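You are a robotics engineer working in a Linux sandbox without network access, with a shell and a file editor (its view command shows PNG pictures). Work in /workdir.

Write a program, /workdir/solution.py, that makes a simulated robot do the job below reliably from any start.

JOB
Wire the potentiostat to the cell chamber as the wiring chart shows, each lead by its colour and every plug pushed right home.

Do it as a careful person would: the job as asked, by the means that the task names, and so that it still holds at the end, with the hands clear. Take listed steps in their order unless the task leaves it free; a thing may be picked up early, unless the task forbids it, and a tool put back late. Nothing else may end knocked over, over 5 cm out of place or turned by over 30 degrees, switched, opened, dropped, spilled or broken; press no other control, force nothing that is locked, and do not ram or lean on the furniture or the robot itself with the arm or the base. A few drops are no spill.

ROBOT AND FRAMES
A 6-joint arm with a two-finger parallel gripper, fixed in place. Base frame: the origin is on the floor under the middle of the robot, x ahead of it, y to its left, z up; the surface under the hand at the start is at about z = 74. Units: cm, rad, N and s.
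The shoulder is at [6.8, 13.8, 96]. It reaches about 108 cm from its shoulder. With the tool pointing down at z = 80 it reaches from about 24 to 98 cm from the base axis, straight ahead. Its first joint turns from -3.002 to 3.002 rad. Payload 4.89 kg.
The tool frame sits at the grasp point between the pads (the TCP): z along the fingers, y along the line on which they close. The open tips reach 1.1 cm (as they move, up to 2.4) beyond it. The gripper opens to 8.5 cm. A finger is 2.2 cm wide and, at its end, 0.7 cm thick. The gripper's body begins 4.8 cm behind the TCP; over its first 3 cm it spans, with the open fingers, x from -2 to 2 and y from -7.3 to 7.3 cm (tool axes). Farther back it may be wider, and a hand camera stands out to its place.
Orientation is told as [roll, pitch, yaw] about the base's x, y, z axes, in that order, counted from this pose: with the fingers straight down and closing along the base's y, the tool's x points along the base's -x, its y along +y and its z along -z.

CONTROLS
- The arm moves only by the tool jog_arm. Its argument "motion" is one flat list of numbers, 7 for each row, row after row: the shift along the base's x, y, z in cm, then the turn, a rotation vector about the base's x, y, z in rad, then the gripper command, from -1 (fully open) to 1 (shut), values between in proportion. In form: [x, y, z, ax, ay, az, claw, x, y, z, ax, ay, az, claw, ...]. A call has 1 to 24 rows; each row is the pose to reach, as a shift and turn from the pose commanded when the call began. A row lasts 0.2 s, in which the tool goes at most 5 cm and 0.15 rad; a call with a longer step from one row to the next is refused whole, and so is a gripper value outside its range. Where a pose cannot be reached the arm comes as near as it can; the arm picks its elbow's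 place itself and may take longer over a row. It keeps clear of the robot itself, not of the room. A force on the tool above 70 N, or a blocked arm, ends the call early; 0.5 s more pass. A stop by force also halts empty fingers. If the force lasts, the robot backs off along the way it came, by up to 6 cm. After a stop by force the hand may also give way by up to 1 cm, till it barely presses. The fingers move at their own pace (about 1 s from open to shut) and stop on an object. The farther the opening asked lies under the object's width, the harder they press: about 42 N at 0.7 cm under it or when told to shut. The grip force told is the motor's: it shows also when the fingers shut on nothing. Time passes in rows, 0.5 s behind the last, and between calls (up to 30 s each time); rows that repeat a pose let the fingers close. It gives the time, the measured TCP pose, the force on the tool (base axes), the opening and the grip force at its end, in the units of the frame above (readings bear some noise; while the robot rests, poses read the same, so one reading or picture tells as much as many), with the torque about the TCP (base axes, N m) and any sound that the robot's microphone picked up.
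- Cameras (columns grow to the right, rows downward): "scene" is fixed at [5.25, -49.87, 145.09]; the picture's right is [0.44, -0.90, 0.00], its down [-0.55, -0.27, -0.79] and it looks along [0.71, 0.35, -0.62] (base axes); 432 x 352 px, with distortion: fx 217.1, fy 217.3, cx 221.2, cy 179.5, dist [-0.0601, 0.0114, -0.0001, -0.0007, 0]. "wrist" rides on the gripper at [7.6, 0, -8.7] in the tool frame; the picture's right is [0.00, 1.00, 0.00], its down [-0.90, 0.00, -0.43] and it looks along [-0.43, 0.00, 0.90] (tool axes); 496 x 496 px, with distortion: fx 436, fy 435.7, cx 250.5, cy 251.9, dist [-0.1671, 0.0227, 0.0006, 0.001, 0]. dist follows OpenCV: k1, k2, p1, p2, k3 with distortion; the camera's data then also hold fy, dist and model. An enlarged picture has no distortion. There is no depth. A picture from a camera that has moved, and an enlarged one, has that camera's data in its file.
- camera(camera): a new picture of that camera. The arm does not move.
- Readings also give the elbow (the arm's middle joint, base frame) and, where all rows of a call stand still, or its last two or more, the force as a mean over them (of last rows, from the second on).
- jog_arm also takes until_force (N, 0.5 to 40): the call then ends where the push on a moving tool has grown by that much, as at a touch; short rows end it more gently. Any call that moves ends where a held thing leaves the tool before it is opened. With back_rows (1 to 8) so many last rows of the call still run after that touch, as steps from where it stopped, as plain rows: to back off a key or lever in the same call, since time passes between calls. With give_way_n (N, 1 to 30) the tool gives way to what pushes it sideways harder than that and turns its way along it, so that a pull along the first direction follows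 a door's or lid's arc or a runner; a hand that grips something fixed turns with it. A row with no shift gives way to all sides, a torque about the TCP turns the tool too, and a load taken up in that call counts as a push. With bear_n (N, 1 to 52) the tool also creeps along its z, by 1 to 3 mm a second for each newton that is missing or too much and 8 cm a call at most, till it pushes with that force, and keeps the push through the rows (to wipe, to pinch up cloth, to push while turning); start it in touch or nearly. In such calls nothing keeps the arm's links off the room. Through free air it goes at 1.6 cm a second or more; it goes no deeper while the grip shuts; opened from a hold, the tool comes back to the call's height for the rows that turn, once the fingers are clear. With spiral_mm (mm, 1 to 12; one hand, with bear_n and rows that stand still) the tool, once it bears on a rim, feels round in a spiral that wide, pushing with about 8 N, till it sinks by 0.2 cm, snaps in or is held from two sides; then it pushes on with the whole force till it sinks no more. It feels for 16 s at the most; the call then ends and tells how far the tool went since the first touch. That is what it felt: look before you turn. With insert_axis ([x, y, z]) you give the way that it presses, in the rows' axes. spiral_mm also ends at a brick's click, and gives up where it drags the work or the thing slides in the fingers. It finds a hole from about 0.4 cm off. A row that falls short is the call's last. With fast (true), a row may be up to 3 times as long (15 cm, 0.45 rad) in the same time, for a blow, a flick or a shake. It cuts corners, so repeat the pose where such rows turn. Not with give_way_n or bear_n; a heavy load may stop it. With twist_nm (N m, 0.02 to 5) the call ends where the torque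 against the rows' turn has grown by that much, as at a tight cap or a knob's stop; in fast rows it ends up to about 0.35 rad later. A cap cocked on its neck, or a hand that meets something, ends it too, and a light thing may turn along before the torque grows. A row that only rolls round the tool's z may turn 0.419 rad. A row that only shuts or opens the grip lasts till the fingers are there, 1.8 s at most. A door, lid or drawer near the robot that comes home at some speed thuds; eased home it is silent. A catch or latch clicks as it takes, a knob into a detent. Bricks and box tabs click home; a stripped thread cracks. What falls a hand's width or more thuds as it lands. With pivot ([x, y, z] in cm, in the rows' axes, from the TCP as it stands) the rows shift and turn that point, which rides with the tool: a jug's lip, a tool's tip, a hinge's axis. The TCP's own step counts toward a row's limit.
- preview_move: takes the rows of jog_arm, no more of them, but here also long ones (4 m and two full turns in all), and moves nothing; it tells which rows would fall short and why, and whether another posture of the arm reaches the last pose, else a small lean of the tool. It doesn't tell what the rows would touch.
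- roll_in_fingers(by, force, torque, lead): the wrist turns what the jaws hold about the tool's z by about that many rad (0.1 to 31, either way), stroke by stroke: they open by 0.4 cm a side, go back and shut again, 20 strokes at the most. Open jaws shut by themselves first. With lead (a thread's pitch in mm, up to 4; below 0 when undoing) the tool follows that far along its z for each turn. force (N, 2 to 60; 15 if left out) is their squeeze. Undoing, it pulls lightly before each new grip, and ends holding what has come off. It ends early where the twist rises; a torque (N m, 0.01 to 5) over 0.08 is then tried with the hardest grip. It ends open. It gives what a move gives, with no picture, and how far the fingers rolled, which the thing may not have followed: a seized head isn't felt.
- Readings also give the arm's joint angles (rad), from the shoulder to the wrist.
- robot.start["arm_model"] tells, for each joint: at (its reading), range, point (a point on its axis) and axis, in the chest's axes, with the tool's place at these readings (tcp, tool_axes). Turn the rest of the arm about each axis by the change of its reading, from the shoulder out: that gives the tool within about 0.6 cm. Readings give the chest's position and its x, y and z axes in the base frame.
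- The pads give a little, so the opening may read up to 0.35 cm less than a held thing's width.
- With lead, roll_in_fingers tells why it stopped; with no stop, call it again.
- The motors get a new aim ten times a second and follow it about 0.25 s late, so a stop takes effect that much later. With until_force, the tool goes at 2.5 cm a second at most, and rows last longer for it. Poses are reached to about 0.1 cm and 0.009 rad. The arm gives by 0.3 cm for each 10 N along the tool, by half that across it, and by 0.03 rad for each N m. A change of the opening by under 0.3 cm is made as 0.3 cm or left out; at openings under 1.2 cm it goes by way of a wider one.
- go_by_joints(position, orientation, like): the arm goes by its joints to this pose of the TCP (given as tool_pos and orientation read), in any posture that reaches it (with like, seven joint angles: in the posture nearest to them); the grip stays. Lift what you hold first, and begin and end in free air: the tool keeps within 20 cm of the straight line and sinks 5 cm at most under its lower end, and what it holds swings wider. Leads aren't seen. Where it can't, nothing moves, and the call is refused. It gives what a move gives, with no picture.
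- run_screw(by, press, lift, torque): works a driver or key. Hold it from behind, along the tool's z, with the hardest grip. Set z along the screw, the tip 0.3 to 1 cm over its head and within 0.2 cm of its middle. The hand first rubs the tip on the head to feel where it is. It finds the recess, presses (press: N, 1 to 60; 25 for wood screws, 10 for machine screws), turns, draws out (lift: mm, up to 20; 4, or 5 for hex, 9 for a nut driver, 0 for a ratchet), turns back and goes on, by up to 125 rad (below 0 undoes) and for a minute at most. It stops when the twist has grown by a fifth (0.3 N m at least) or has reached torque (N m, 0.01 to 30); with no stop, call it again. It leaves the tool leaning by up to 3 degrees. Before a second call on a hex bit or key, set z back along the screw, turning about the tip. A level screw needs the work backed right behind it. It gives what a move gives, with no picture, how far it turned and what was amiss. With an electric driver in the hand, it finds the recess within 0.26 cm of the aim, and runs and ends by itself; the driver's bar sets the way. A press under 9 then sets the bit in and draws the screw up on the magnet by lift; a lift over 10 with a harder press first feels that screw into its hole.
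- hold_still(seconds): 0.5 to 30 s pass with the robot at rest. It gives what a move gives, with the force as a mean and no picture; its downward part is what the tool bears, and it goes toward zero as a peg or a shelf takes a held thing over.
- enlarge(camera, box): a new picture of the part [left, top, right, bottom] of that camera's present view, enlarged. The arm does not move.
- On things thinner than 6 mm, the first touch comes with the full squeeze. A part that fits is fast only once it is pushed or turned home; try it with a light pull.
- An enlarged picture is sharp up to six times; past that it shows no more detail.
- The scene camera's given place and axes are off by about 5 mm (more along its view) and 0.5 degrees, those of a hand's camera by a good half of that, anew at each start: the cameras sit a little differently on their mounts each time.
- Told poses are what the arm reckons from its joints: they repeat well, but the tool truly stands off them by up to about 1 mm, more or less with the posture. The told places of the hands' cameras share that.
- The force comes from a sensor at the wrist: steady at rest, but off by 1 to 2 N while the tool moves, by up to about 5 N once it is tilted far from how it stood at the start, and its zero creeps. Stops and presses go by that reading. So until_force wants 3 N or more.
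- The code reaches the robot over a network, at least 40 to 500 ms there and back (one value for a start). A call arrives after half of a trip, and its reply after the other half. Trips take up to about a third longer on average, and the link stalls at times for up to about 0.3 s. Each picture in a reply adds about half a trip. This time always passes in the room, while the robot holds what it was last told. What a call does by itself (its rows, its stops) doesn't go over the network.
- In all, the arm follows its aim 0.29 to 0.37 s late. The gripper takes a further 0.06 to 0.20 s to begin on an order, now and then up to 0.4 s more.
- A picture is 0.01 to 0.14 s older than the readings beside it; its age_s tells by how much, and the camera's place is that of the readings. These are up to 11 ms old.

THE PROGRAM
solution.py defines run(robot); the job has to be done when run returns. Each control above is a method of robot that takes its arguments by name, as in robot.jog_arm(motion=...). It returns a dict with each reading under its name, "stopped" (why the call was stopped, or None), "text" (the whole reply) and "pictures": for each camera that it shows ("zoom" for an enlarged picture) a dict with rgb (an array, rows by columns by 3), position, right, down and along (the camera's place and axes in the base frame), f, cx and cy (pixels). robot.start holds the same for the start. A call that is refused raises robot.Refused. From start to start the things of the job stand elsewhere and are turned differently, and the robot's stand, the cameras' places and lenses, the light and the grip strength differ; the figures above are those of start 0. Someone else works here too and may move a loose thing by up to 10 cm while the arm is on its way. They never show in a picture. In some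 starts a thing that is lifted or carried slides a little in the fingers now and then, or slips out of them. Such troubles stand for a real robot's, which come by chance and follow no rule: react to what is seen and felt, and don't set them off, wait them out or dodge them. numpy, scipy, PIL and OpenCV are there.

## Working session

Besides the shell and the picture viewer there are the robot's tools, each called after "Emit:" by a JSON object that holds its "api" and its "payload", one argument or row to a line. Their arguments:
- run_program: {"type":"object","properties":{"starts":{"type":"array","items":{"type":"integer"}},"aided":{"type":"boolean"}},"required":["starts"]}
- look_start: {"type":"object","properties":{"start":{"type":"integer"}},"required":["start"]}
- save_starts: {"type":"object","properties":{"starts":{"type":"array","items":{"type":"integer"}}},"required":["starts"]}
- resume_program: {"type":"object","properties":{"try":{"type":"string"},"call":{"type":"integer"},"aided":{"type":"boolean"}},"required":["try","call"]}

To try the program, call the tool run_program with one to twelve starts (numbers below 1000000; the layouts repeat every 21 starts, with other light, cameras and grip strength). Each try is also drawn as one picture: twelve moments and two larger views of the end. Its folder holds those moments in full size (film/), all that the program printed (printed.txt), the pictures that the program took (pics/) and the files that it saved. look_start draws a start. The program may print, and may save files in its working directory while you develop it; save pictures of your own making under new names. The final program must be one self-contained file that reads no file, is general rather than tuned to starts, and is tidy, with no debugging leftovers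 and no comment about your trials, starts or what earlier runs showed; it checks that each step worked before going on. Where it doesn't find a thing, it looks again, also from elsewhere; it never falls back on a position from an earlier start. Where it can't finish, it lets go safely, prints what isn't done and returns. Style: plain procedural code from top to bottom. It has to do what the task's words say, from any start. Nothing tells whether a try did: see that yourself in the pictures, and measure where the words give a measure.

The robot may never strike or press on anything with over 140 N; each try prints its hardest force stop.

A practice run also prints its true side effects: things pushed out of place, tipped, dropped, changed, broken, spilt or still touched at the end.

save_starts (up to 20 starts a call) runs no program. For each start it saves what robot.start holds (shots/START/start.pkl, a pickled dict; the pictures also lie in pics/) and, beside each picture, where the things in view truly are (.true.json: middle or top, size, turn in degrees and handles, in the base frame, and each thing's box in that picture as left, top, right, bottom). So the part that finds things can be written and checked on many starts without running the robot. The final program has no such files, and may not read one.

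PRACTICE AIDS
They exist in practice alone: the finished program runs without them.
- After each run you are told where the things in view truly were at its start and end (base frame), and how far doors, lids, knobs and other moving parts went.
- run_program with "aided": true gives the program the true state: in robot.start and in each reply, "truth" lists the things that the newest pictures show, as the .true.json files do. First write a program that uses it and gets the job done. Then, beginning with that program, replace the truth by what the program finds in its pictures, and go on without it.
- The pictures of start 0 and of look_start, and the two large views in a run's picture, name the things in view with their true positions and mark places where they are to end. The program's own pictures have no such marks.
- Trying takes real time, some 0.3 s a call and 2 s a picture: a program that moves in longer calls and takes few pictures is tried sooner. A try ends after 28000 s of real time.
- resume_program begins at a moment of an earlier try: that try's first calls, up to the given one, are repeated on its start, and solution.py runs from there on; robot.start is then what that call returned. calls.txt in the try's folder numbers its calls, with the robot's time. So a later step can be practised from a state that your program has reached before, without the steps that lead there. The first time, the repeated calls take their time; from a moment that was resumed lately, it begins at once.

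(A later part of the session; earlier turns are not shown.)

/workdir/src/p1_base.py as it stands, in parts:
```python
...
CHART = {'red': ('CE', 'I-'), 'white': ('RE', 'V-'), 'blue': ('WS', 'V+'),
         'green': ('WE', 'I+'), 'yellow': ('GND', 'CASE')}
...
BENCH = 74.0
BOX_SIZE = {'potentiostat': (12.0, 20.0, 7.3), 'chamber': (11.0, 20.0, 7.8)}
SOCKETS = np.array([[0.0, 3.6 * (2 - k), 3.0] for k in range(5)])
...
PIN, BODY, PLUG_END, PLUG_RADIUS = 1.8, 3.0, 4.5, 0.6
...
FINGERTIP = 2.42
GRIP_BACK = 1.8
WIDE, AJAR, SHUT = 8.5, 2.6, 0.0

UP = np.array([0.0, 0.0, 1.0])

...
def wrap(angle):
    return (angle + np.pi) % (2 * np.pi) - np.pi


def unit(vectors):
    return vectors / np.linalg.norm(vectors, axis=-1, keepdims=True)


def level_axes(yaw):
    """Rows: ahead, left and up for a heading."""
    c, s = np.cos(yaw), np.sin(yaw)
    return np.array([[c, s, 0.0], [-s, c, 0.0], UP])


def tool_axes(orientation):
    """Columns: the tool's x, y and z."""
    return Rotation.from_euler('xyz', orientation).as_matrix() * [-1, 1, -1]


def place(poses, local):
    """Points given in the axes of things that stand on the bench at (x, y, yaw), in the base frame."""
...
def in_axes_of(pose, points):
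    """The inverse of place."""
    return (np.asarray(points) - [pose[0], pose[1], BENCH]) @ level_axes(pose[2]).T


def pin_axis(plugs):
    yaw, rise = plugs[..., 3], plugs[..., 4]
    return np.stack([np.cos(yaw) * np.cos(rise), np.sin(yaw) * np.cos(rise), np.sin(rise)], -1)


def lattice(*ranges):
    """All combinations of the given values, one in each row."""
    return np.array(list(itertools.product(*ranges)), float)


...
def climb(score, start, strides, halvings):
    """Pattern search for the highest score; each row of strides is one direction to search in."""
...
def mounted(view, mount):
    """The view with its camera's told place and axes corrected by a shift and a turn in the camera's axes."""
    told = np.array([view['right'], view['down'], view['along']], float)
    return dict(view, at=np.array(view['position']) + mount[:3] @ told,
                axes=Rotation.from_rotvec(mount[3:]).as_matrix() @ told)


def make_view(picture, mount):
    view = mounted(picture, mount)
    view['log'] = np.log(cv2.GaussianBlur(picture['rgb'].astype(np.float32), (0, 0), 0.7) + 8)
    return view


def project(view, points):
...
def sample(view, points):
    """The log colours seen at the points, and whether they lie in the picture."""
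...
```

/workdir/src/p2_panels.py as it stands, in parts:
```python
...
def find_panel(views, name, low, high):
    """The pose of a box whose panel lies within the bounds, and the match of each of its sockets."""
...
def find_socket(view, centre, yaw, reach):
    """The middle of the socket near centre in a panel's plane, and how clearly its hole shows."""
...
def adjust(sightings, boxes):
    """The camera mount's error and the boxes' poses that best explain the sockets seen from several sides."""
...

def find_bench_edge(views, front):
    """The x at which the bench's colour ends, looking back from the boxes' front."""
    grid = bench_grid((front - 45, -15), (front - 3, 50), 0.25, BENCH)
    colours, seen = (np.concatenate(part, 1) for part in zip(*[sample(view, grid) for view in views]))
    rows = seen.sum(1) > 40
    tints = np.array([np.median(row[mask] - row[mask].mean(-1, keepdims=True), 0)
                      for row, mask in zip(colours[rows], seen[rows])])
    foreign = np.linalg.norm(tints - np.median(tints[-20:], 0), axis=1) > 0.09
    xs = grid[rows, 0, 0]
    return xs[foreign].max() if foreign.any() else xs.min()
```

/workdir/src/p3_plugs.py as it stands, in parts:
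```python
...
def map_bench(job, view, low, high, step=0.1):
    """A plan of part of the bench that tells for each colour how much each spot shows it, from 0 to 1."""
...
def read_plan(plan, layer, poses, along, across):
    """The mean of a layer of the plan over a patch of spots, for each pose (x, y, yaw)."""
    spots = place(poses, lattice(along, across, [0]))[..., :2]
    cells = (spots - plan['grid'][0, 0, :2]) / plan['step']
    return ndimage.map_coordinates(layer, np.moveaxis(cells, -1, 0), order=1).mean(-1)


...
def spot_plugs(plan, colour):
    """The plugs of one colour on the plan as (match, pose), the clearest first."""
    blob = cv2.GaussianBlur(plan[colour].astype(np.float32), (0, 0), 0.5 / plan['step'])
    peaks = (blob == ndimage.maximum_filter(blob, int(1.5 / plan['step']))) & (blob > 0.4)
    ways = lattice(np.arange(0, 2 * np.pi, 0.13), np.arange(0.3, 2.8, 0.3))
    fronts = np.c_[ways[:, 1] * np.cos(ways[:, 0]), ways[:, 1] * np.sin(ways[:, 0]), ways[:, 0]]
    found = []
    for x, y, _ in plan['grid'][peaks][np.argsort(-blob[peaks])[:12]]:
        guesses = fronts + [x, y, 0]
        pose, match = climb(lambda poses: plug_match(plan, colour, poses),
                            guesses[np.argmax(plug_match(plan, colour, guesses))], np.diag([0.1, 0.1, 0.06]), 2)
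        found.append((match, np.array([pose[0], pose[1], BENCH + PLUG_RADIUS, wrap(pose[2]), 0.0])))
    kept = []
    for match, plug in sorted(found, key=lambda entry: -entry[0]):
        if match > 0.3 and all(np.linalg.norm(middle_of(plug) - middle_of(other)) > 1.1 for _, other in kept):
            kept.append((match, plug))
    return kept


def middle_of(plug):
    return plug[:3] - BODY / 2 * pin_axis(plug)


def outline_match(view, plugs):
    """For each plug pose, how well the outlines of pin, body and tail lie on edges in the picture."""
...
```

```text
[(0, 'white', np.float64(0.57), array([ 75.5, -30.8,  74.6])), (0, 'white', np.float64(0.47), array([ 63.7, -27.2,  74.6])), (0, 'white', np.float64(0.44), array([ 69.3, -25.5,  74.6])), (0, 'white', np.float64(0.43), array([ 64.6, -23.9,  74.6])), (0, 'white', np.float64(0.43), array([ 60.5, -19.6,  74.6])), (0, 'white', np.float64(0.38), array([ 75.4, -30.7,  74.6])), (0, 'green', np.float64(0.5), array([ 64.6, -25.3,  74.6])), (0, 'green', np.float64(0.45), array([ 71.1, -25.8,  74.6])), (0, 'green', np.float64(0.42), array([ 68.1, -27. ,  74.6])), (0, 'green', np.float64(0.42), array([ 64.7, -30.4,  74.6])), (0, 'green', np.float64(0.41), array([ 76.3, -21.8,  74.6])), (0, 'red', np.float64(0.5), array([65.8, 24.8, 74.6])), (0, 'red', np.float64(0.34), array([75.4, 29.4, 74.6])), (0, 'blue', np.float64(0.44), array([76.5, 47.3, 74.6])), (1, 'white', np.float64(0.48), array([ 68.3, -27.7,  74.6])), (1, 'white', np.float64(0.45), array([ 70. , -28.4,  74.6])), (1, 'white', np.float64(0.37), array([ 72.7, -28.3,  74.6])), (1, 'red', np.float64(0.52), array([61.6, 32.5, 74.6])), (1, 'red', np.float64(0.5), array([62.6, 28.2, 74.6])), (1, 'green', np.float64(0.47), array([49.5, -9.9, 74.6])), (1, 'green', np.float64(0.47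), array([63.3,  2.4, 74.6])), (1, 'green', np.float64(0.42), array([51.6, -6.9, 74.6])), (1, 'green', np.float64(0.4), array([45.6, -6.3, 74.6])), (1, 'blue', np.float64(0.46), array([74.5, 47.6, 74.6])), (2, 'white', np.float64(0.61), array([81.4, -5.2, 74.6])), (2, 'white', np.float64(0.36), array([ 70.4, -21.2,  74.6])), (2, 'green', np.float64(0.49), array([ 65.5, -18.8,  74.6])), (2, 'green', np.float64(0.49), array([ 69.9, -14.2,  74.6])), (2, 'green', np.float64(0.41), array([ 58.2, -21.9,  74.6])), (2, 'green', np.float64(0.37), array([ 62.7, -20.5,  74.6])), (2, 'red', np.float64(0.53), array([61.7, 32.6, 74.6])), (2, 'red', np.float64(0.52), array([62.4, 27.7, 74.6])), (2, 'red', np.float64(0.41), array([50.6, 35.2, 74.6])), (2, 'white', np.float64(0.3), array([81.9, -4.7, 74.6])), (2, 'blue', np.float64(0.59), array([67.3, 56.4, 74.6])), (2, 'blue', np.float64(0.58), array([74.8, 59.2, 74.6])), (2, 'blue', np.float64(0.58), array([72.1, 57.2, 74.6])), (2, 'blue', np.float64(0.41), array([78.9, 56.1, 74.6])), (2, 'blue', np.float64(0.4), array([61. , 50.1, 74.6])), (2, 'yellow', np.float64(0.59), array([60.9, 62.7, 74.6])), (2, 'yellow', np.float64(0.58), array([57.5, 59.5, 74.6])), (2, 'yellow', np.float64(0.58), array([61.9, 62.6, 74.6])), (2, 'yellow', np.float64(0.37), array([78. , 56.6, 74.6])), (3, 'blue', np.float64(0.62), array([79. , 48. , 74.6])), (3, 'blue', np.float64(0.51), array([79.3, 44.3, 74.6])), (3, 'blue', np.float64(0.4), array([77.1, 44.1, 74.6])), (3, 'blue', np.float64(0.34), array([59.9, 42. , 74.6])), (3, 'yellow', np.float64(0.66), array([68.8, 48.2, 74.6])), (3, 'red', np.float64(0.54), array([72. , 20. , 74.6])), (3, 'red', np.float64(0.5), array([71.9, 14.7, 74.6])), (3, 'red', np.float64(0.44), array([69.4, 15.3, 74.6])), (3, 'red',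 np.float64(0.41), array([66.6, 22.7, 74.6])), (3, 'red', np.float64(0.4), array([60.1, 28.1, 74.6])), (3, 'red', np.float64(0.37), array([66.8, 23.8, 74.6])), (3, 'white', np.float64(0.56), array([ 73.4, -22. ,  74.6])), (3, 'white', np.float64(0.46), array([ 63.8, -21.7,  74.6])), (3, 'white', np.float64(0.44), array([ 64.1, -16.6,  74.6])), (3, 'white', np.float64(0.41), array([ 69.4, -18.7,  74.6])), (3, 'white', np.float64(0.39), array([ 71.7, -20.1,  74.6])), (3, 'white', np.float64(0.36), array([ 73.3, -23.8,  74.6])), (3, 'green', np.float64(0.43), array([ 77.5, -39.4,  74.6])), (4, 'red', np.float64(0.51), array([58.6, 50.5, 74.6])), (4, 'red', np.float64(0.45), array([48.7, 49.9, 74.6])), (4, 'red', np.float64(0.33), array([59.8, 50.7, 74.6])), (4, 'white', np.float64(0.73), array([72.5, 34.4, 74.6])), (4, 'white', np.float64(0.65), array([77.1, 34.4, 74.6])), (4, 'white', np.float64(0.6), array([74.5, 50.1, 74.6])), (4, 'white', np.float64(0.51), array([78.2, 68.7, 74.6])), (4, 'white', np.float64(0.47), array([73.4, 39. , 74.6])), (4, 'white', np.float64(0.42), array([74.4, 46.1, 74.6])), (4, 'white', np.float64(0.33), array([79.4, 50.2, 74.6])), (4, 'blue', np.float64(0.51), array([58.1, 52.3, 74.6])), (4, 'yellow', np.float64(0.69), array([66.5, 60.5, 74.6])), (4, 'yellow', np.float64(0.69), array([62. , 62. , 74.6])), (4, 'yellow', np.float64(0.66), array([65.1, 55.8, 74.6])), (4, 'yellow', np.float64(0.61), array([62.2, 57.6, 74.6])), (4, 'yellow', np.float64(0.6), array([58. , 59.3, 74.6])), (4, 'yellow', np.float64(0.58), array([57.7, 63.7, 74.6])), (4, 'yellow', np.float64(0.58), array([54. , 65.6, 74.6])), (4, 'yellow', np.float64(0.52), array([67.3, 55.3, 74.6])), (4, 'yellow', np.float64(0.5), array([70.3, 58.2, 74.6])), (4, 'white', np.float64(0.73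), array([72.3, 32.5, 74.6])), (4, 'white', np.float64(0.67), array([76.2, 33.1, 74.6])), (4, 'white', np.float64(0.57), array([69. ,  9.9, 74.6])), (4, 'white', np.float64(0.56), array([80.7, 34.1, 74.6])), (4, 'white', np.float64(0.51), array([70.1, 15.5, 74.6])), (4, 'white', np.float64(0.44), array([ 56. , -10.1,  74.6])), (4, 'white', np.float64(0.41), array([71.2, 22.9, 74.6])), (4, 'white', np.float64(0.39), array([71.8, 26.7, 74.6])), (4, 'white', np.float64(0.38), array([71. , 20.7, 74.6])), (4, 'yellow', np.float64(0.77), array([81. , 26.2, 74.6])), (4, 'green', np.float64(0.4), array([ 56.4, -20. ,  74.6])), (4, 'green', np.float64(0.35), array([ 70.2, -34.6,  74.6])), (5, 'white', np.float64(0.56), array([ 66.1, -20.8,  74.6])), (5, 'white', np.float64(0.55), array([59.2, -8.9, 74.6])), (5, 'white', np.float64(0.54), array([ 65.9, -19.7,  74.6])), (5, 'white', np.float64(0.53), array([57.6, -4.1, 74.6])), (5, 'white', np.float64(0.52), array([ 57.6, -17.9,  74.6])), (5, 'white', np.float64(0.52), array([ 59.6, -22. ,  74.6])), (5, 'white', np.float64(0.49), array([ 58.7, -21. ,  74.6])), (5, 'white', np.float64(0.48), array([ 62. , -14.3,  74.6])), (5, 'white', np.float64(0.45), array([ 65.9, -22. ,  74.6])), (5, 'red', np.float64(0.48), array([71.7, 34.3, 74.6])), (5, 'red', np.float64(0.46), array([62.8, 34. , 74.6])), (5, 'red', np.float64(0.42), array([81.1, 40.5, 74.6])), (5, 'red', np.float64(0.42), array([81.5, 37.1, 74.6])), (6, 'white', np.float64(0.48), array([ 73.6, -27.5,  74.6])), (6, 'white', np.float64(0.44), array([ 63.2, -22.2,  74.6])), (6, 'white', np.float64(0.43), array([ 66.4, -24.5,  74.6])), (6, 'white', np.float64(0.41), array([ 77.8, -24.1,  74.6])), (6, 'white', np.float64(0.39), array([ 73.6, -22. ,  74.6])), (6, 'white', np.float64(0.3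), array([81.7, -3.4, 74.6])), (6, 'green', np.float64(0.49), array([ 62.1, -25.8,  74.6])), (6, 'red', np.float64(0.53), array([58.4, 16.7, 74.6])), (6, 'red', np.float64(0.36), array([45.3, 27.7, 74.6])), (6, 'white', np.float64(0.45), array([80.9, -3.9, 74.6])), (6, 'red', np.float64(0.48), array([46.4, 27. , 74.6])), (6, 'blue', np.float64(0.33), array([70.9, 37.4, 74.6])), (7, 'white', np.float64(0.53), array([66.9, -6.4, 74.6])), (7, 'red', np.float64(0.45), array([68.7, 29.5, 74.6])), (7, 'red', np.float64(0.5), array([76.9, 37.1, 74.6])), (7, 'red', np.float64(0.5), array([70. , 34.5, 74.6])), (7, 'red', np.float64(0.49), array([57. , 28. , 74.6])), (7, 'red', np.float64(0.43), array([73. , 36.5, 74.6])), (7, 'red', np.float64(0.39), array([78.4, 36. , 74.6])), (7, 'blue', np.float64(0.49), array([71.3, 42.8, 74.6])), (8, 'white', np.float64(0.68), array([80.2, -3.3, 74.6])), (8, 'white', np.float64(0.54), array([57.5, -0.8, 74.6])), (8, 'white', np.float64(0.53), array([58.2, -5.6, 74.6])), (8, 'green', np.float64(0.32), array([ 61.8, -37.2,  74.6])), (8, 'red', np.float64(0.4), array([63.3, 27.6, 74.6])), (8, 'red', np.float64(0.38), array([67.7, 30.1, 74.6])), (8, 'white', np.float64(0.68), array([80.5, -3.9, 74.6])), (8, 'white', np.float64(0.66), array([79.3,  3.8, 74.6])), (8, 'white', np.float64(0.56), array([58.3,  0.2, 74.6])), (8, 'white', np.float64(0.56), array([57.1, -5.9, 74.6])), (8, 'white', np.float64(0.55), array([39.7, -9.9, 74.6])), (8, 'white', np.float64(0.53), array([ 48.3, -10. ,  74.6])), (8, 'white', np.float64(0.46), array([54. , -8.1, 74.6])), (8, 'white', np.float64(0.45), array([48.7, -5.8, 74.6])), (8, 'white', np.float64(0.42), array([52. , -2.9, 74.6])), (8, 'white', np.float64(0.4), array([52.6, -2.6, 74.6])), (8, 'white', np.float64(0.38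), array([80.2, -0.2, 74.6])), (8, 'blue', np.float64(0.44), array([59.3, 32.8, 74.6])), (8, 'blue', np.float64(0.41), array([52.2, 30.4, 74.6])), (8, 'blue', np.float64(0.38), array([46. , 40.1, 74.6])), (9, 'white', np.float64(0.54), array([ 81.5, -14.2,  74.6])), (9, 'white', np.float64(0.53), array([ 81. , -18.6,  74.6])), (9, 'white', np.float64(0.49), array([ 69.1, -16.1,  74.6])), (9, 'white', np.float64(0.46), array([ 74.8, -18.6,  74.6])), (9, 'white', np.float64(0.46), array([ 77.8, -19.1,  74.6])), (9, 'green', np.float64(0.39), array([ 68.9, -29.5,  74.6])), (9, 'red', np.float64(0.49), array([58. , 33. , 74.6])), (9, 'red', np.float64(0.53), array([57. , 32.9, 74.6])), (9, 'red', np.float64(0.49), array([72.1, 36.3, 74.6])), (9, 'red', np.float64(0.46), array([61.9, 34.1, 74.6])), (9, 'red', np.float64(0.41), array([64.5, 34.2, 74.6])), (9, 'red', np.float64(0.38), array([73.7, 35. , 74.6])), (9, 'blue', np.float64(0.6), array([73.1, 50.9, 74.6])), (9, 'blue', np.float64(0.56), array([68.4, 50.7, 74.6])), (9, 'blue', np.float64(0.45), array([75.3, 48.1, 74.6])), (9, 'blue', np.float64(0.38), array([80.1, 50.8, 74.6])), (9, 'yellow', np.float64(0.39), array([77.4, 52.4, 74.6])), (10, 'white', np.float64(0.49), array([81.1, -2.9, 74.6])), (10, 'white', np.float64(0.35), array([ 73. , -25.5,  74.6])), (10, 'green', np.float64(0.46), array([ 80. , -21.2,  74.6])), (10, 'green', np.float64(0.46), array([ 66.5, -25.4,  74.6])), (10, 'green', np.float64(0.44), array([ 62.5, -25.8,  74.6])), (10, 'green', np.float64(0.38), array([ 66.3, -30.3,  74.6])), (10, 'white', np.float64(0.65), array([81.5, -5.1, 74.6])), (10, 'white', np.float64(0.55), array([79.3,  8.8, 74.6])), (10, 'white', np.float64(0.33), array([80. , 22. , 74.6])), (10, 'blue', np.float64(0.48), array([72.1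, 48.1, 74.6])), (10, 'blue', np.float64(0.36), array([74.1, 43.6, 74.6])), (11, 'white', np.float64(0.4), array([56.8,  3.2, 74.6])), (11, 'red', np.float64(0.46), array([54.8, 39.6, 74.6])), (11, 'white', np.float64(0.57), array([57.3, -1.5, 74.6])), (11, 'white', np.float64(0.55), array([77.5, 12.7, 74.6])), (11, 'white', np.float64(0.5), array([79.1,  2.9, 74.6])), (11, 'white', np.float64(0.48), array([58.5,  3.8, 74.6])), (11, 'white', np.float64(0.39), array([53.8,  1.5, 74.6])), (11, 'white', np.float64(0.39), array([79.9, 23.5, 74.6])), (11, 'white', np.float64(0.35), array([79.7, 22.1, 74.6])), (11, 'red', np.float64(0.46), array([68.2, 41.5, 74.6])), (11, 'red', np.float64(0.44), array([59.5, 38. , 74.6])), (11, 'red', np.float64(0.43), array([58.8, 36.4, 74.6])), (11, 'red', np.float64(0.43), array([60.7, 38.6, 74.6])), (11, 'red', np.float64(0.36), array([53.6, 34.4, 74.6])), (11, 'white', np.float64(0.4), array([81.4, 32.4, 74.6])), (11, 'blue', np.float64(0.67), array([63.6, 60.4, 74.6])), (11, 'blue', np.float64(0.6), array([71.5, 59.1, 74.6])), (11, 'blue', np.float64(0.56), array([68.1, 57.5, 74.6])), (11, 'blue', np.float64(0.49), array([74.8, 66.8, 74.6])), (11, 'blue', np.float64(0.46), array([65.7, 62.2, 74.6])), (11, 'blue', np.float64(0.45), array([70. , 59.2, 74.6])), (11, 'blue', np.float64(0.39), array([62.4, 55.4, 74.6])), (11, 'blue', np.float64(0.35), array([77.8, 63.8, 74.6])), (12, 'red', np.float64(0.48), array([52. , 27.5, 74.6])), (12, 'white', np.float64(0.69), array([76.1, 47.7, 74.6])), (12, 'white', np.float64(0.55), array([76. , 42.7, 74.6])), (12, 'white', np.float64(0.52), array([80.5, 32.6, 74.6])), (12, 'white', np.float64(0.46), array([76. , 36. , 74.6])), (12, 'white', np.float64(0.46), array([78.2, 60.8, 74.6])), (12, 'blue',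 np.float64(0.53), array([73.6, 37.9, 74.6])), (12, 'blue', np.float64(0.44), array([73.6, 41.6, 74.6])), (12, 'blue', np.float64(0.36), array([57.9, 38.2, 74.6])), (12, 'blue', np.float64(0.35), array([59.8, 37.7, 74.6])), (12, 'red', np.float64(0.56), array([42.1, 39.5, 74.6])), (12, 'red', np.float64(0.52), array([55.2, 30.9, 74.6])), (12, 'red', np.float64(0.5), array([54.8, 25.2, 74.6])), (12, 'red', np.float64(0.43), array([54.1, 31. , 74.6])), (12, 'white', np.float64(0.7), array([75.9, 32.3, 74.6])), (12, 'white', np.float64(0.67), array([80.6, 33.9, 74.6])), (12, 'white', np.float64(0.65), array([75.4,  7.8, 74.6])), (12, 'white', np.float64(0.56), array([75.7, 16.2, 74.6])), (12, 'white', np.float64(0.5), array([75.6, 12.9, 74.6])), (12, 'white', np.float64(0.41), array([76.1, 25.6, 74.6])), (12, 'white', np.float64(0.4), array([75.9, 19.2, 74.6])), (12, 'white', np.float64(0.4), array([80.7, 27.7, 74.6])), (12, 'white', np.float64(0.37), array([80.5, 21.9, 74.6])), (12, 'blue', np.float64(0.52), array([56.7, 37.5, 74.6])), (12, 'white', np.float64(0.54), array([ 55.1, -25.4,  74.6])), (12, 'white', np.float64(0.48), array([ 51.9, -25.2,  74.6])), (12, 'green', np.float64(0.33), array([ 72.9, -36. ,  74.6])), (13, 'white', np.float64(0.55), array([81.4, -6.7, 74.6])), (13, 'white', np.float64(0.54), array([ 81.4, -11.8,  74.6])), (13, 'white', np.float64(0.42), array([ 68. , -14.4,  74.6])), (13, 'red', np.float64(0.49), array([73.7, 41.5, 74.6])), (13, 'red', np.float64(0.46), array([74.5, 39.6, 74.6])), (13, 'red', np.float64(0.42), array([64.8, 38.9, 74.6])), (13, 'red', np.float64(0.37), array([55.7, 39. , 74.6])), (13, 'blue', np.float64(0.4), array([71.2, 45.3, 74.6])), (14, 'white', np.float64(0.71), array([ 78.6, -17.9,  74.6])), (14, 'white', np.float64(0.6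), array([79.7, -3.5, 74.6])), (14, 'white', np.float64(0.52), array([ 78.7, -12.4,  74.6])), (14, 'white', np.float64(0.52), array([ 71. , -20.3,  74.6])), (14, 'white', np.float64(0.52), array([ 71.1, -23.1,  74.6])), (14, 'green', np.float64(0.49), array([ 80. , -29.6,  74.6])), (14, 'green', np.float64(0.46), array([ 79.6, -30.9,  74.6])), (14, 'green', np.float64(0.43), array([ 68.6, -34.8,  74.6])), (14, 'green', np.float64(0.42), array([ 60. , -33.7,  74.6])), (14, 'green', np.float64(0.41), array([ 67.8, -31.9,  74.6])), (14, 'green', np.float64(0.4), array([ 70.9, -29.2,  74.6])), (14, 'green', np.float64(0.39), array([ 72.3, -34.9,  74.6])), (14, 'green', np.float64(0.35), array([ 75.3, -27.6,  74.6])), (14, 'red', np.float64(0.53), array([59.9, 10.1, 74.6])), (14, 'white', np.float64(0.69), array([79.3,  6.1, 74.6])), (14, 'white', np.float64(0.64), array([80. , -3.6, 74.6])), (14, 'white', np.float64(0.6), array([78.9,  2.8, 74.6])), (14, 'white', np.float64(0.45), array([80.6, 22.7, 74.6])), (14, 'blue', np.float64(0.34), array([67.6, 51.8, 74.6])), (14, 'blue', np.float64(0.34), array([54.8, 45.1, 74.6])), (14, 'yellow', np.float64(0.5), array([67.6, 62.3, 74.6])), (14, 'yellow', np.float64(0.49), array([68.5, 58.2, 74.6])), (15, 'white', np.float64(0.67), array([78.9, -3.7, 74.6])), (15, 'white', np.float64(0.55), array([78.4, -7.6, 74.6])), (15, 'green', np.float64(0.52), array([ 60.2, -27.5,  74.6])), (15, 'green', np.float64(0.47), array([ 65.7, -25. ,  74.6])), (15, 'white', np.float64(0.68), array([78.7, -3.1, 74.6])), (15, 'white', np.float64(0.51), array([79.2,  0.7, 74.6])), (15, 'white', np.float64(0.47), array([81.2, 23. , 74.6])), (15, 'white', np.float64(0.45), array([81.6, 20.6, 74.6])), (15, 'white', np.float64(0.34), array([78.7,  3.3, 74.6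])), (15, 'red', np.float64(0.65), array([63.8, 52.5, 74.6])), (15, 'red', np.float64(0.56), array([63.6, 46.8, 74.6])), (15, 'red', np.float64(0.53), array([68.4, 48.9, 74.6])), (15, 'red', np.float64(0.52), array([71.3, 52.1, 74.6])), (15, 'red', np.float64(0.46), array([61. , 50.5, 74.6])), (15, 'red', np.float64(0.45), array([59.6, 48.9, 74.6])), (15, 'red', np.float64(0.4), array([58.4, 43.1, 74.6])), (15, 'blue', np.float64(0.64), array([52.8, 51.2, 74.6])), (15, 'blue', np.float64(0.49), array([62.4, 63.9, 74.6])), (15, 'blue', np.float64(0.48), array([65.4, 61. , 74.6])), (15, 'yellow', np.float64(0.65), array([64.5, 53.4, 74.6])), (15, 'yellow', np.float64(0.5), array([66.7, 52.1, 74.6])), (16, 'white', np.float64(0.5), array([ 61.4, -10.2,  74.6])), (16, 'white', np.float64(0.45), array([54.2, -2.3, 74.6])), (16, 'green', np.float64(0.42), array([ 67.1, -13.4,  74.6])), (16, 'red', np.float64(0.46), array([51.5, 40.1, 74.6])), (16, 'white', np.float64(0.66), array([79. , 20.8, 74.6])), (16, 'white', np.float64(0.64), array([78.7, -0.1, 74.6])), (16, 'white', np.float64(0.48), array([79.2,  8.5, 74.6])), (16, 'white', np.float64(0.42), array([79. ,  5.5, 74.6])), (16, 'white', np.float64(0.39), array([79.3, 14.8, 74.6])), (16, 'red', np.float64(0.47), array([64. , 42.8, 74.6])), (16, 'red', np.float64(0.44), array([64.9, 44. , 74.6])), (16, 'red', np.float64(0.38), array([47.8, 38.9, 74.6])), (16, 'white', np.float64(0.46), array([81.2, 40.1, 74.6])), (16, 'blue', np.float64(0.54), array([69.7, 56.5, 74.6])), (16, 'blue', np.float64(0.53), array([68.5, 54.3, 74.6])), (17, 'red', np.float64(0.52), array([63.4, 41.5, 74.6])), (17, 'red', np.float64(0.46), array([69.5, 45.8, 74.6])), (17, 'red', np.float64(0.43), array([74.9, 43.7, 74.6])), (17, 'red', np.float64(0.42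), array([65.7, 44.9, 74.6])), (17, 'red', np.float64(0.35), array([55.2, 41.4, 74.6])), (17, 'blue', np.float64(0.45), array([65.7, 51. , 74.6])), (17, 'blue', np.float64(0.4), array([50.3, 57.7, 74.6])), (17, 'yellow', np.float64(0.65), array([67.4, 69.9, 74.6])), (17, 'yellow', np.float64(0.61), array([64.4, 65.9, 74.6])), (17, 'yellow', np.float64(0.55), array([70.2, 65.4, 74.6])), (17, 'yellow', np.float64(0.47), array([81.1, 67.7, 74.6])), (17, 'yellow', np.float64(0.33), array([81.6, 65.4, 74.6])), (17, 'green', np.float64(0.48), array([70.7, -9.4, 74.6])), (18, 'white', np.float64(0.55), array([73.2, -0.3, 74.6])), (18, 'white', np.float64(0.52), array([72. ,  2.7, 74.6])), (18, 'red', np.float64(0.63), array([77.5, 53.3, 74.6])), (18, 'red', np.float64(0.51), array([81.2, 53.9, 74.6])), (18, 'red', np.float64(0.46), array([75.2, 52.1, 74.6])), (18, 'yellow', np.float64(0.48), array([80.7, 55.7, 74.6])), (19, 'red', np.float64(0.54), array([54.1, 30. , 74.6])), (19, 'red', np.float64(0.36), array([46.5, 30.8, 74.6])), (19, 'white', np.float64(0.69), array([76.1, 35.1, 74.6])), (19, 'white', np.float64(0.58), array([75.9, 41.1, 74.6])), (19, 'white', np.float64(0.45), array([80.4, 33.2, 74.6])), (19, 'white', np.float64(0.43), array([79.6, 69. , 74.6])), (19, 'white', np.float64(0.34), array([78.9, 62.3, 74.6])), (19, 'blue', np.float64(0.54), array([73.1, 57.9, 74.6])), (19, 'blue', np.float64(0.54), array([61.5, 59.4, 74.6])), (19, 'yellow', np.float64(0.66), array([61.2, 56.6, 74.6])), (19, 'yellow', np.float64(0.62), array([64.5, 55.4, 74.6])), (19, 'yellow', np.float64(0.36), array([72.6, 55. , 74.6])), (19, 'red', np.float64(0.5), array([54.4, 29.8, 74.6])), (19, 'white', np.float64(0.66), array([78.4,  0.8, 74.6])), (19, 'white', np.float64(0.66), array([76.5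, 32.2, 74.6])), (19, 'white', np.float64(0.45), array([80.7, 33.8, 74.6])), (19, 'white', np.float64(0.42), array([78.4,  6.2, 74.6])), (19, 'white', np.float64(0.39), array([76.6, 23.7, 74.6])), (19, 'white', np.float64(0.38), array([78.6, 11.1, 74.6])), (19, 'white', np.float64(0.37), array([77.9, 20.2, 74.6])), (19, 'white', np.float64(0.48), array([ 55.9, -11.3,  74.6])), (19, 'green', np.float64(0.49), array([ 59.1, -31.6,  74.6]))]
[(2, 'white', np.float64(0.49125005267802374), np.float64(1.3265747038949094), np.float64(3.0401669256310973))]
```

```bash
cd /workdir && python3 - <<'E'
s=open('src/p1_base.py').read()
s=s.replace("GRIP_BACK = 1.8\n","GRIP_BACK = 2.0\n")
s=s.replace("UP = np.array([0.0, 0.0, 1.0])","""# Heights of the TCP for going about and for the overview; the pin's gap to the panel while it is aimed.
CARRY, OVERVIEW = BENCH + 12.5, BENCH + 38
STAND_OFF = 1.8

UP = np.array([0.0, 0.0, 1.0])""")
open('src/p1_base.py','w').write(s)
s=open('src/p2_panels.py').read()
s=s.replace("def find_bench_edge",'''def lettering(view, poses):
    """The brightness over the lettered strip above the sockets, scaled for correlation, for each pose of a box."""
    colours, seen = sample(view, place(poses, lattice([0], np.arange(-9.4, 9.5, 0.2), np.arange(4.2, 6.9, 0.2))))
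    light = colours.mean(-1)
    light = (light - (light * seen).sum(-1, keepdims=True) / (seen.sum(-1, keepdims=True) + 1e-9)) * seen
    return light / (np.linalg.norm(light, axis=-1, keepdims=True) + 1e-9)


def follow_box(view, face, pose):
    """The pose near the given one at which a box's known lettering shows, and its correlation."""
    guesses = pose + lattice(np.arange(-0.8, 0.9, 0.2), np.arange(-0.8, 0.9, 0.2), (-0.04, 0, 0.04))
    return climb(lambda poses: lettering(view, poses) @ face,
                 guesses[np.argmax(lettering(view, guesses) @ face)], np.diag([0.1, 0.1, 0.015]), 4)


def find_bench_edge''')
open('src/p2_panels.py','w').write(s)
s=open('src/p3_plugs.py').read()
s=s.replace("match > 0.3 and","match > 0.55 and")
s+='''def fit_plug(views, plug, stiffness):
    """The plug's pose refined on its outline; stiffness holds its height and rise near the given ones."""
    def score(plugs):
        doubt = np.log1p((((plugs - plug)[:, [2, 4]]) / [0.1, 0.03]) ** 2).sum(-1)
        return sum(outline_match(view, plugs).mean(-1) for view in views) / len(views) - stiffness * doubt

    ahead, left, _ = level_axes(plug[3])
    ray = unit(middle_of(plug) - views[-1]['at'])
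    strides = [[*ahead * 0.12, 0, 0], [*left * 0.12, 0, 0], [*ray * 0.2, 0, 0],
               [*left * 0.06, 0.04, 0], [*UP * 0.06, 0, 0.04]]
    return climb(score, plug, strides, 4)


'''
open('src/p3_plugs.py','w').write(s)
E
cat > src/p4_arm.py <<'E'
# ---------------------------------------------------------------- the arm and its camera

def hand_pose(job):
    """The TCP's (x, y, z, roll, pitch, yaw), with the yaw counted as the wrist is wound."""
    pose = np.r_[job['now']['tool_pos'], job['now']['orientation']]
    joints = job['now']['joint angles']
    pose[5] += 2 * np.pi * np.round((joints[0] - joints[6] - pose[5]) / (2 * np.pi))
    return pose


def wound(point, heading):
    """The yaw nearest to a heading that the wrist can take with the TCP over that point."""
    turn = np.arctan2(point[1], point[0] - 6) - np.arcsin(min(1, 13.4 / np.hypot(point[0] - 6, point[1])))
    return turn + np.clip(wrap(heading - turn), -3.03, 3.03)


def jog(job, steps, **limits):
    """Runs rows of shift and turn with the present grip; tells whether they ran to their end."""
    claw = float(np.clip(1 - 2 * job['opening'] / 8.52, -1, 1))
    job['now'] = job['robot'].jog_arm(motion=[float(value) for step in steps for value in (*step, claw)], **limits)
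    return not job['now']['stopped']


def move(job, goal, stride=4.5, **limits):
    """Goes straight to a pose of the TCP; tells whether it got there unhindered."""
    for _ in range(12):
        here = hand_pose(job)
        way = np.asarray(goal, float) - here
        count = int(np.ceil(max(np.linalg.norm(way[:3]) / stride, np.linalg.norm(way[3:]) / 0.14, 1)))
        steps = [[*way[:3] * part, *Rotation.from_matrix(
                  tool_axes(here[3:] + way[3:] * part) @ tool_axes(here[3:]).T).as_rotvec()]
                 for part in np.arange(1, min(count, 20) + 1) / count]
        if not jog(job, steps, **limits):
            return False
        if count <= 20:
            break
    return np.linalg.norm(hand_pose(job)[:3] - goal[:3]) < 1


def shift(job, offset, stride=4.5, **limits):
    return move(job, hand_pose(job) + [*offset, 0, 0, 0], stride, **limits)


def rise_to(job, height, **limits):
    gap = height - hand_pose(job)[2]
    return gap < 0.3 or shift(job, gap * UP, **limits)


def set_grip(job, opening):
    job['opening'] = opening
    jog(job, [np.zeros(6)])


def holds_plug(job):
    return 0.9 < job['now']['gripper_width'] < 1.45


def finish_view(job, picture):
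    return dict(make_view(picture, job['mount']), tcp=np.array(job['now']['tool_pos']),
                tool=tool_axes(job['now']['orientation']), opening=job['now']['gripper_width'])


def look(job):
    return finish_view(job, job['robot'].camera(camera='wrist')['pictures']['wrist'])


def look_closely(job, point, reach):
    """An enlarged view of what lies within reach of a point."""
    lens, pose = job['lens'], hand_pose(job)
    tool = tool_axes(pose[3:])
    camera = dict(lens, at=pose[:3] + tool @ lens['at'], axes=lens['axes'] @ tool.T)
    half = np.clip(reach * lens['f'] / np.linalg.norm(point - camera['at']), 42, lens['size'] / 2)
    u, v = np.clip(project(camera, point), half, lens['size'] - half)
    box = [int(u - half), int(v - half), int(u + half), int(v + half)]
    return finish_view(job, job['robot'].enlarge(camera='wrist', box=box)['pictures']['zoom'])


def facing(job, point, distance, yaw, pitch, above=0.0):
    """The pose of the TCP from which the camera sees a point at that distance, above its middle by an angle."""
    tool = tool_axes([0, pitch, yaw])
    sight = tool @ ([0, -np.sin(above), np.cos(above)] @ job['lens']['axes'])
    return np.r_[point - distance * sight - tool @ job['lens']['at'], 0, pitch, yaw]


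E
cat > src/p5_steps.py <<'E'
# ---------------------------------------------------------------- getting to know the bench

def begin(robot):
    """The record of the job, with the hand camera's place on the tool."""
    view = mounted(robot.start['pictures']['wrist'], np.zeros(6))
    tool = tool_axes(robot.start['orientation'])
    lens = {key: view[key] for key in ('f', 'fy', 'cx', 'cy', 'dist') if key in view}
    lens.update(at=(view['at'] - robot.start['tool_pos']) @ tool, axes=view['axes'] @ tool, size=len(view['rgb']))
    return {'robot': robot, 'now': robot.start, 'lens': lens, 'mount': np.zeros(6), 'opening': WIDE,
            'boxes': {}, 'faces': {}, 'edge': 0.0, 'seated': set(), 'seen': {}}


def overview(job, x, pitch):
    """Views from high up along the whole bench."""
    rise_to(job, CARRY)
    views = []
    for y in (-20, 4, 28, 52)[::1 if hand_pose(job)[1] < 16 else -1]:
        move(job, [x, y, OVERVIEW, 0, pitch, 0])
        views.append(look(job))
    return views


def find_boxes(job):
    """Finds both boxes, the bench's edge and where the leads lie."""
    views = []
    for x, pitch in ((32, -0.15), (36, -0.45), (48, -0.1)):
        views += overview(job, x, pitch)
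        found = {name: find_panel(views, name, (38, -35), (88, 60)) for name in LABELS}
        if all(matches.sum() > 1.6 for _, matches in found.values()):
            break
    else:
        return False
    job['boxes'] = {name: pose for name, (pose, _) in found.items()}
    job['edge'] = find_bench_edge(views, min(pose[0] for pose in job['boxes'].values()))
    spotted = {colour: [] for colour in CHART}
    for view in views:
        plan = map_bench(job, view, (job['edge'] - 2, view['at'][1] - 30), (88, view['at'][1] + 30))
        for colour in CHART:
            spotted[colour] += spot_plugs(plan, colour)
    for colour, entries in spotted.items():
        if entries:
            job['seen'][colour] = middle_of(max(entries, key=lambda entry: entry[0])[1])
    return True


def measure_boxes(job):
    """Views each panel from three sides, which fixes its pose and the camera's mount, and learns its lettering."""
    sightings, fronts = [], {}
    for name in sorted(LABELS, key=lambda name: abs(job['boxes'][name][1] - hand_pose(job)[1])):
        pose = job['boxes'][name]
        middle = place(pose, SOCKETS[2] + UP)
        for turn, pitch in ((0.5, -0.3), (-0.5, -0.3), (0, -0.6)):
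            move(job, facing(job, middle, 26, pose[2] + turn, pitch, 0.1))
            fronts[name] = view = look_closely(job, middle, 11)
            pose, matches = find_panel([view], name, pose[:2] - 14, pose[:2] + 14)
            if matches.sum() < 1.2:
                pose = job['boxes'][name]
                continue
            job['boxes'][name] = pose
            for index in np.flatnonzero(matches > 0.3):
                centre, clarity = find_socket(view, place(pose, SOCKETS[index]), pose[2], 0.42)
                sightings.append((view, name, index, project(view, centre)))
    if any(sum(entry[1] == name for entry in sightings) < 4 for name in LABELS):
        return False
    job['mount'], job['boxes'] = adjust(sightings, job['boxes'])
    job['faces'] = {name: lettering(mounted(fronts[name], job['mount']), job['boxes'][name]) for name in LABELS}
    return True


# ---------------------------------------------------------------- taking a plug

def socket_of(colour, name):
    return LABELS[name].index(CHART[colour][list(LABELS).index(name)])


def socket_place(job, colour, name, out=0.0):
    """The middle of the socket that takes that lead, or a point so far in front of it."""
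    return place(job['boxes'][name], SOCKETS[socket_of(colour, name)] - [out, 0, 0])


def is_seated(job, view, colour, plug):
    """Whether a plug that was spotted on the bench's plan is really one that sits in a socket."""
    sight = unit(middle_of(plug) - view['at'])
    return any(np.linalg.norm(np.cross(socket_place(job, colour, name, BODY / 2) - view['at'], sight)) < 1.5
               for name in LABELS if (colour, name) in job['seated'])


def plugs_near(job, view, colour, point, reach):
    """The plan round a point and the loose plugs of that colour on it."""
    plan = map_bench(job, view, point[:2] - reach, point[:2] + reach)
    return plan, [(match, plug) for match, plug in spot_plugs(plan, colour) if not is_seated(job, view, colour, plug)]


def find_plugs(job, colour, count):
    """Looks for so many loose plugs of a lead, first where it should lie and then all over the bench."""
    front = min(pose[0] for pose in job['boxes'].values())
    spots = [np.array([x, y, BENCH]) for x in (front - 12, front + 8) for y in (-35, -12, 12, 35, 58)]
    if colour in job['seen']:
        spots = sorted(spots + [job['seen'][colour]], key=lambda spot: np.linalg.norm(spot - job['seen'][colour]))
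    rise_to(job, CARRY)
    job['opening'] = WIDE
    found = []
    for spot in spots:
        station = facing(job, spot, 44, 0, 0.1)
        station[0] = max(station[0], 32)
        move(job, station)
        plan, spotted = plugs_near(job, look(job), colour, spot, 28)
        for _, guess in spotted[:4]:
            if len(found) < count and all(np.linalg.norm(guess[:3] - plug[:3]) > 1.1 for plug, _ in found):
                near, again = plugs_near(job, look_closely(job, middle_of(guess), 7), colour, middle_of(guess), 6)
                found += [(plug, near) for match, plug in again if match > 0.72
                          and all(np.linalg.norm(middle_of(plug) - middle_of(other)) > 1.1 for other, _ in found)]
        if len(found) >= count or (found and spot is not spots[0]):
            break
    return found


def grip_pose(plug):
    point = plug[:3] - GRIP_BACK * pin_axis(plug)
    return np.array([point[0], point[1], max(point[2], BENCH + PLUG_RADIUS) + 2.0, 0, 0, wound(point, plug[3])])


def room_for_hand(job, pose):
    """How far the hand, down at that pose, stays from the boxes and the seated plugs; below 0 it would touch."""
    room = np.inf
    for name, box in job['boxes'].items():
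        depth, width, _ = BOX_SIZE[name]
        blocks = [((depth / 2, 0), (depth / 2, width / 2), (2.0, 5.5))]
        blocks += [((-PLUG_END / 2, SOCKETS[socket_of(colour, name), 1]), (PLUG_END / 2, PLUG_RADIUS), (1.1, 2.3))
                   for colour, where in job['seated'] if where == name]
        for middle, half, (along, across) in blocks:
            hand = place(pose[[0, 1, 5]], lattice(np.linspace(-along, along, 5), np.linspace(-across, across, 11), [0]))
            room = min(room, (np.abs(in_axes_of(box, hand)[:, :2] - middle) - half).max(-1).min())
    return room


def clutter(plan, plug):
    """How much cord lies where the fingers would come down, from 0 to 1."""
    cords = np.max([plan[colour] for colour in CHART], 0)
    along = np.linspace(-1.2, 1.2, 9) - GRIP_BACK
    return sum(read_plan(plan, cords, plug[[0, 1, 3]], along, side * np.linspace(1.0, 2.0, 5)) for side in (-1, 1)) / 2


def best_plug(job, found):
    """The plug that is easiest to take and can be turned to the panels without putting a loop in its cord."""
    def cost(entry):
        plug, plan = entry
        pose = grip_pose(plug)
        others = [in_axes_of(plug[[0, 1, 3]], other[:3])[1] for other, _ in found if other is not plug]
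        loops = any(left * pose[5] < 0 for left in others)
        return (10 * (room_for_hand(job, pose) < 0) + 8 * clutter(plan, plug) + 0.5 * loops
                + 3 * abs(wrap(pose[5] - plug[3])))
    return min(found, key=cost)[0]


def take_plug(job, colour, plug):
    """Views a plug from close by and grips it; gives its pose in the hand (ahead, left, up, yaw, rise) or None."""
    job['opening'] = AJAR
    for _ in range(3):
        hover, views = grip_pose(plug), []
        hover[2] = CARRY
        for aside in (5, 0):
            move(job, hover + [*(aside * level_axes(hover[5])[1] + aside / 5 * UP), 0, 0, 0])
            views.append(look_closely(job, middle_of(plug), 5.5))
        plan, spotted = plugs_near(job, views[-1], colour, middle_of(plug), 6)
        spotted = [entry for match, entry in spotted if match > 0.65]
        if not spotted:
            return None
        before, plug = plug, min(spotted, key=lambda entry: np.linalg.norm(middle_of(entry) - middle_of(plug)))
        if np.linalg.norm(plug[:3] - before[:3]) < 1.5 and abs(wrap(plug[3] - before[3])) < 0.3:
            break
    plug, _ = fit_plug(views, plug, 0.003)
    pose = grip_pose(plug)
    if room_for_hand(job, pose) < 0:
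        return None
    pose[2] = max(pose[2], BENCH + FINGERTIP + (0.4 if clutter(plan, plug) > 0.04 else 0.18))
    move(job, np.r_[pose[:2], BENCH + 11, pose[3:]])
    if not move(job, pose, 0.5, until_force=8) and hand_pose(job)[2] > pose[2] + 0.3:
        return None
    set_grip(job, SHUT)
    if not holds_plug(job):
        set_grip(job, AJAR)
        return None
    offset = level_axes(pose[5]) @ (plug[:3] - hand_pose(job)[:3])
    return np.array([offset[0], 0, offset[2], 0, plug[4]])


# ---------------------------------------------------------------- plugging in

def carry(job, colour, name):
    """Brings the held plug along the front of the boxes to where the camera faces its socket."""
    box = job['boxes'][name]
    goal = facing(job, socket_place(job, colour, name), 25, box[2], -0.7, 0.14)
    here = hand_pose(job)
    lane = min(place(pose, [0, side, 0])[0] for pose in job['boxes'].values() for side in (-10, 10)) - 9
    toward = unit(np.r_[goal[:2] - here[:2], 0])
    way = [here + [0, 0, 2, 0, 0, 0], np.r_[here[:2] + 3 * toward[:2] * (here[0] < lane + 4), CARRY, here[3:]]]
    if here[0] > lane + 4:
        way.append(np.r_[lane, here[1], CARRY, here[3:]])
    way += [np.r_[goal[:3], 0, 0, goal[5]], goal]
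    return all(move(job, pose, 1.5, until_force=12) for pose in way) and holds_plug(job)


def check_box(job, name):
    """Follows a box's pose in the present view; tells whether it was seen."""
    pose, likeness = follow_box(look(job), job['faces'][name], job['boxes'][name])
    if likeness > 0.55:
        job['boxes'][name] = pose
    return likeness > 0.55


def plug_in_hand(pose, held):
    """The held plug's pose with the TCP at that pose."""
    axes = (tool_axes(pose[3:]) * [-1, 1, -1]).T
    return np.r_[pose[:3] + held[:3] @ axes, pose[5] + held[3], held[4] - pose[4]]


def hold_of(pose, plug):
    """The inverse of plug_in_hand."""
    axes = (tool_axes(pose[3:]) * [-1, 1, -1]).T
    return np.r_[axes @ (plug[:3] - pose[:3]), plug[3] - pose[5], plug[4] + pose[4]]


def aimed(held, point, yaw):
    """The pose of the TCP that puts the held plug's tip at a point, as level as the hand may lean."""
    pose = np.array([0, 0, 0, 0, np.clip(held[4] - np.clip(held[4], -0.02, 0.02), -0.2, 0.08), yaw])
    plug = plug_in_hand(pose, held)
    pose[:3] = point - plug[:3] - PIN * pin_axis(plug)
    return pose


def sight_pin(job, colour, name, held):
    """From one view of both: the plug's pose in the hand and its socket's middle, or None for what isn't seen."""
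    box, pose = job['boxes'][name], hand_pose(job)
    plug = plug_in_hand(pose, held)
    view = look_closely(job, plug[:3] - 0.1 * pin_axis(plug), 4.2)
    plug, match = fit_plug([view], plug, 0.003)
    socket, clarity = find_socket(view, socket_place(job, colour, name), box[2], 0.5)
    socket = view['at'] + (socket - view['at']) * (BENCH + SOCKETS[0, 2] - view['at'][2]) / (socket - view['at'])[2]
    return hold_of(pose, plug) if match > 0.3 else None, socket if clarity > 0.2 else None


def push(job, inward, distance, force):
    """Creeps along the socket's axis till the force is reached; tells whether a snap was heard."""
    count = int(np.clip(np.ceil(distance / 0.1), 1, 24))
    jog(job, [[*inward * distance * (row + 1) / count, 0, 0, 0] for row in range(count)], until_force=force)
    return 'snap' in str(job['now'].get('heard'))


def insert(job, colour, name, held):
    """Aims the held plug at its socket and pushes it home."""
    yaw = job['boxes'][name][2]
    inward = level_axes(yaw)[0]
    goal = aimed(held, socket_place(job, colour, name, STAND_OFF), yaw)
    move(job, goal + [*(5 * UP - 1.5 * inward), 0, 0, 0])
    if not move(job, goal, 0.5, until_force=6):
        return False
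    held, socket = sight_pin(job, colour, name, held)
    if held is None or socket is None:
        return False
    home = aimed(held, socket + PIN * inward, yaw)
    for _ in range(2):
        move(job, home - [*(PIN + 0.4) * inward, 0, 0, 0], 0.5)
    snapped = push(job, inward, PIN + 0.9, 9)
    short = (home - hand_pose(job))[:3] @ inward
    if short > PIN - 0.5:
        look_closely(job, socket, 2)
        jog(job, [np.zeros(6)] * 3, bear_n=10, spiral_mm=5, insert_axis=inward.tolist())
    for force in (16, 24):
        if not snapped:
            snapped = push(job, inward, (home - hand_pose(job))[:3] @ inward + force / 25, force)
    return snapped


def let_go(job):
    set_grip(job, 2.3)
    rise_to(job, CARRY)


def wire_lead(job, colour):
    """Plugs in both ends of a lead, the far box first so that the other end stays on its own side."""
    for _ in range(4):
        open_ends = [name for name in LABELS if (colour, name) not in job['seated']]
        if not open_ends:
            break
        found = find_plugs(job, colour, len(open_ends))
        if not found:
            break
        plug = best_plug(job, found)
        job['seen'][colour] = middle_of(plug)
        name = max(open_ends, key=lambda name: np.linalg.norm(socket_place(job, colour, name) - plug[:3]))
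        held = take_plug(job, colour, plug)
        if held is None:
            continue
        if carry(job, colour, name) and check_box(job, name) and insert(job, colour, name, held):
            job['seated'].add((colour, name))
            let_go(job)
            anchor = socket_place(job, colour, name, 12)
            job['seen'][colour] = anchor + unit(plug[:3] - anchor) * min(38, np.linalg.norm(plug[:3] - anchor))
        else:
            let_go(job)
            return


def run(robot):
    job = begin(robot)
    if not (find_boxes(job) and measure_boxes(job)):
        print('Not done: the boxes were not found.')
        return
    for colour in CHART:
        wire_lead(job, colour)
    print(sorted(job['seated']))
    overview(job, 32, -0.15)
E
cat > build.sh <<'E'
#!/bin/sh
cd /workdir && cat src/p1_base.py src/p2_panels.py src/p3_plugs.py src/p4_arm.py src/p5_steps.py > core.py && python3 -c "import core"
E
chmod +x build.sh && ./build.sh
cat > trace.py <<'E'
"""dev only: traces core's steps into log.txt / trace.pkl"""
import numpy as np, pickle, time, traceback, importlib.util, shutil
def fmt(v,d=0):
    if isinstance(v,dict):
        if 'robot' in v: return 'job'
        if 'log' in v: return 'view#%s'%v.get('n')
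        if 'grid' in v: return 'plan'
        return '{'+', '.join(f'{k}:{fmt(x)}' for k,x in v.items())+'}'
    if isinstance(v,np.ndarray): return str(np.round(v,3).tolist()) if v.size<=12 else f'array{v.shape}'
    if isinstance(v,(list,tuple)): return '['+', '.join(fmt(x) for x in v[:6])+(' ...' if len(v)>6 else '')+']'
    if isinstance(v,(float,np.floating)): return '%.3f'%v
    return str(v)
def slim(v):
    if isinstance(v,dict):
        if 'robot' in v: return {k:slim(x) for k,x in v.items() if k not in('robot','now')}
        if 'grid' in v: return 'plan'
        return {k:slim(x) for k,x in v.items() if k not in('log','rgb')}
    if isinstance(v,(list,tuple)): return [slim(x) for x in v]
    if isinstance(v,set): return set(v)
    if isinstance(v,np.ndarray): return v.copy()
    return v
SKIP={'wrap','unit','level_axes','tool_axes','place','in_axes_of','pin_axis','lattice','bench_grid','climb','mounted','make_view','project','sample','hidden_by','contrast','socket_match','lettering','map_bench','read_plan','plug_match','middle_of','outline_match','hand_pose','wound','jog','move','shift','rise_to','set_grip','holds_plug','finish_view','look','look_closely','facing','socket_of','socket_place','is_seated','grip_pose','plug_in_hand','hold_of','aimed','spot_plugs','run','begin','box_gap','across_axes'}
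def traced(robot,entry='run',prepare=None):
    shutil.copy('/workdir/core.py','core_used.py')
    spec=importlib.util.spec_from_file_location('core','/workdir/core.py'); core=importlib.util.module_from_spec(spec); spec.loader.exec_module(core)
    st={'n':0,'d':0,'truth':None}; f=open('log.txt','w',buffering=1); pk=open('trace.pkl','wb')
    def log(*a): print('  '*st['d']+' '.join(map(str,a)),file=f)
    class Proxy:
        start=robot.start; Refused=robot.Refused
        def __getattr__(self,name):
            def call(**kw):
                r=getattr(robot,name)(**kw); st['n']+=1
                if r.get('pictures'):
                    for p in r['pictures'].values(): p['n']=st['n']
                    st['truth']=r.get('truth'); log(f"#{st['n']} {name} {kw.get('camera')} {kw.get('box','')}")
                    pickle.dump(('pic',st['n'],st['truth']),pk)
                elif 'tool_pos' in r:
                    ex={k:fmt(v) for k,v in kw.items() if k!='motion'}
                    log(f"#{st['n']} t{r['clock']:.0f} {name if name!='jog_arm' else len(kw['motion'])//7} {ex or ''} {r['tool_pos']} {r['orientation']} F{r['force']} w{r['gripper_width']}",*(['STOP',str(r['stopped'])[:110]] if r['stopped'] else []),*(['HEARD',r['heard']] if r.get('heard') else []))
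                return r
            return call
    def hook(name,fn):
        def w(*a,**k):
            n0=st['n']; big=any(isinstance(x,dict) and 'robot' in x for x in a) and name not in('room_for_hand','plugs_near','push','best_plug')
            args=slim(a)
            if big: log('>',name,fmt(list(a[1:]))); st['d']+=1
            try: r=fn(*a,**k)
            finally:
                if big: st['d']-=1
            log('<',name,'' if big else fmt([x for x in a if not(isinstance(x,dict) and 'robot' in x)])[:150],'=',fmt(r)[:400])
            pickle.dump(('call',name,n0,st['n'],args,slim(r)),pk); pk.flush()
            return r
        return w
    for name,fn in list(vars(core).items()):
        if callable(fn) and getattr(fn,'__module__',None)=='core' and name not in SKIP: setattr(core,name,hook(name,fn))
    core.print=lambda *a:(print(*a),log('PRINT',*a))
    try:
        if prepare: prepare(core,Proxy(),log)
        else: core.run(Proxy())
    except Exception:
        log(traceback.format_exc()); print(traceback.format_exc()[-600:])
E
mv trace.py tracer.py
cat > solution.py <<'E'
import sys; sys.path.insert(0,'/workdir')
from tracer import traced
def run(robot): traced(robot)
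E
cp solution.py devsol.py
```

```text
(no output)
```

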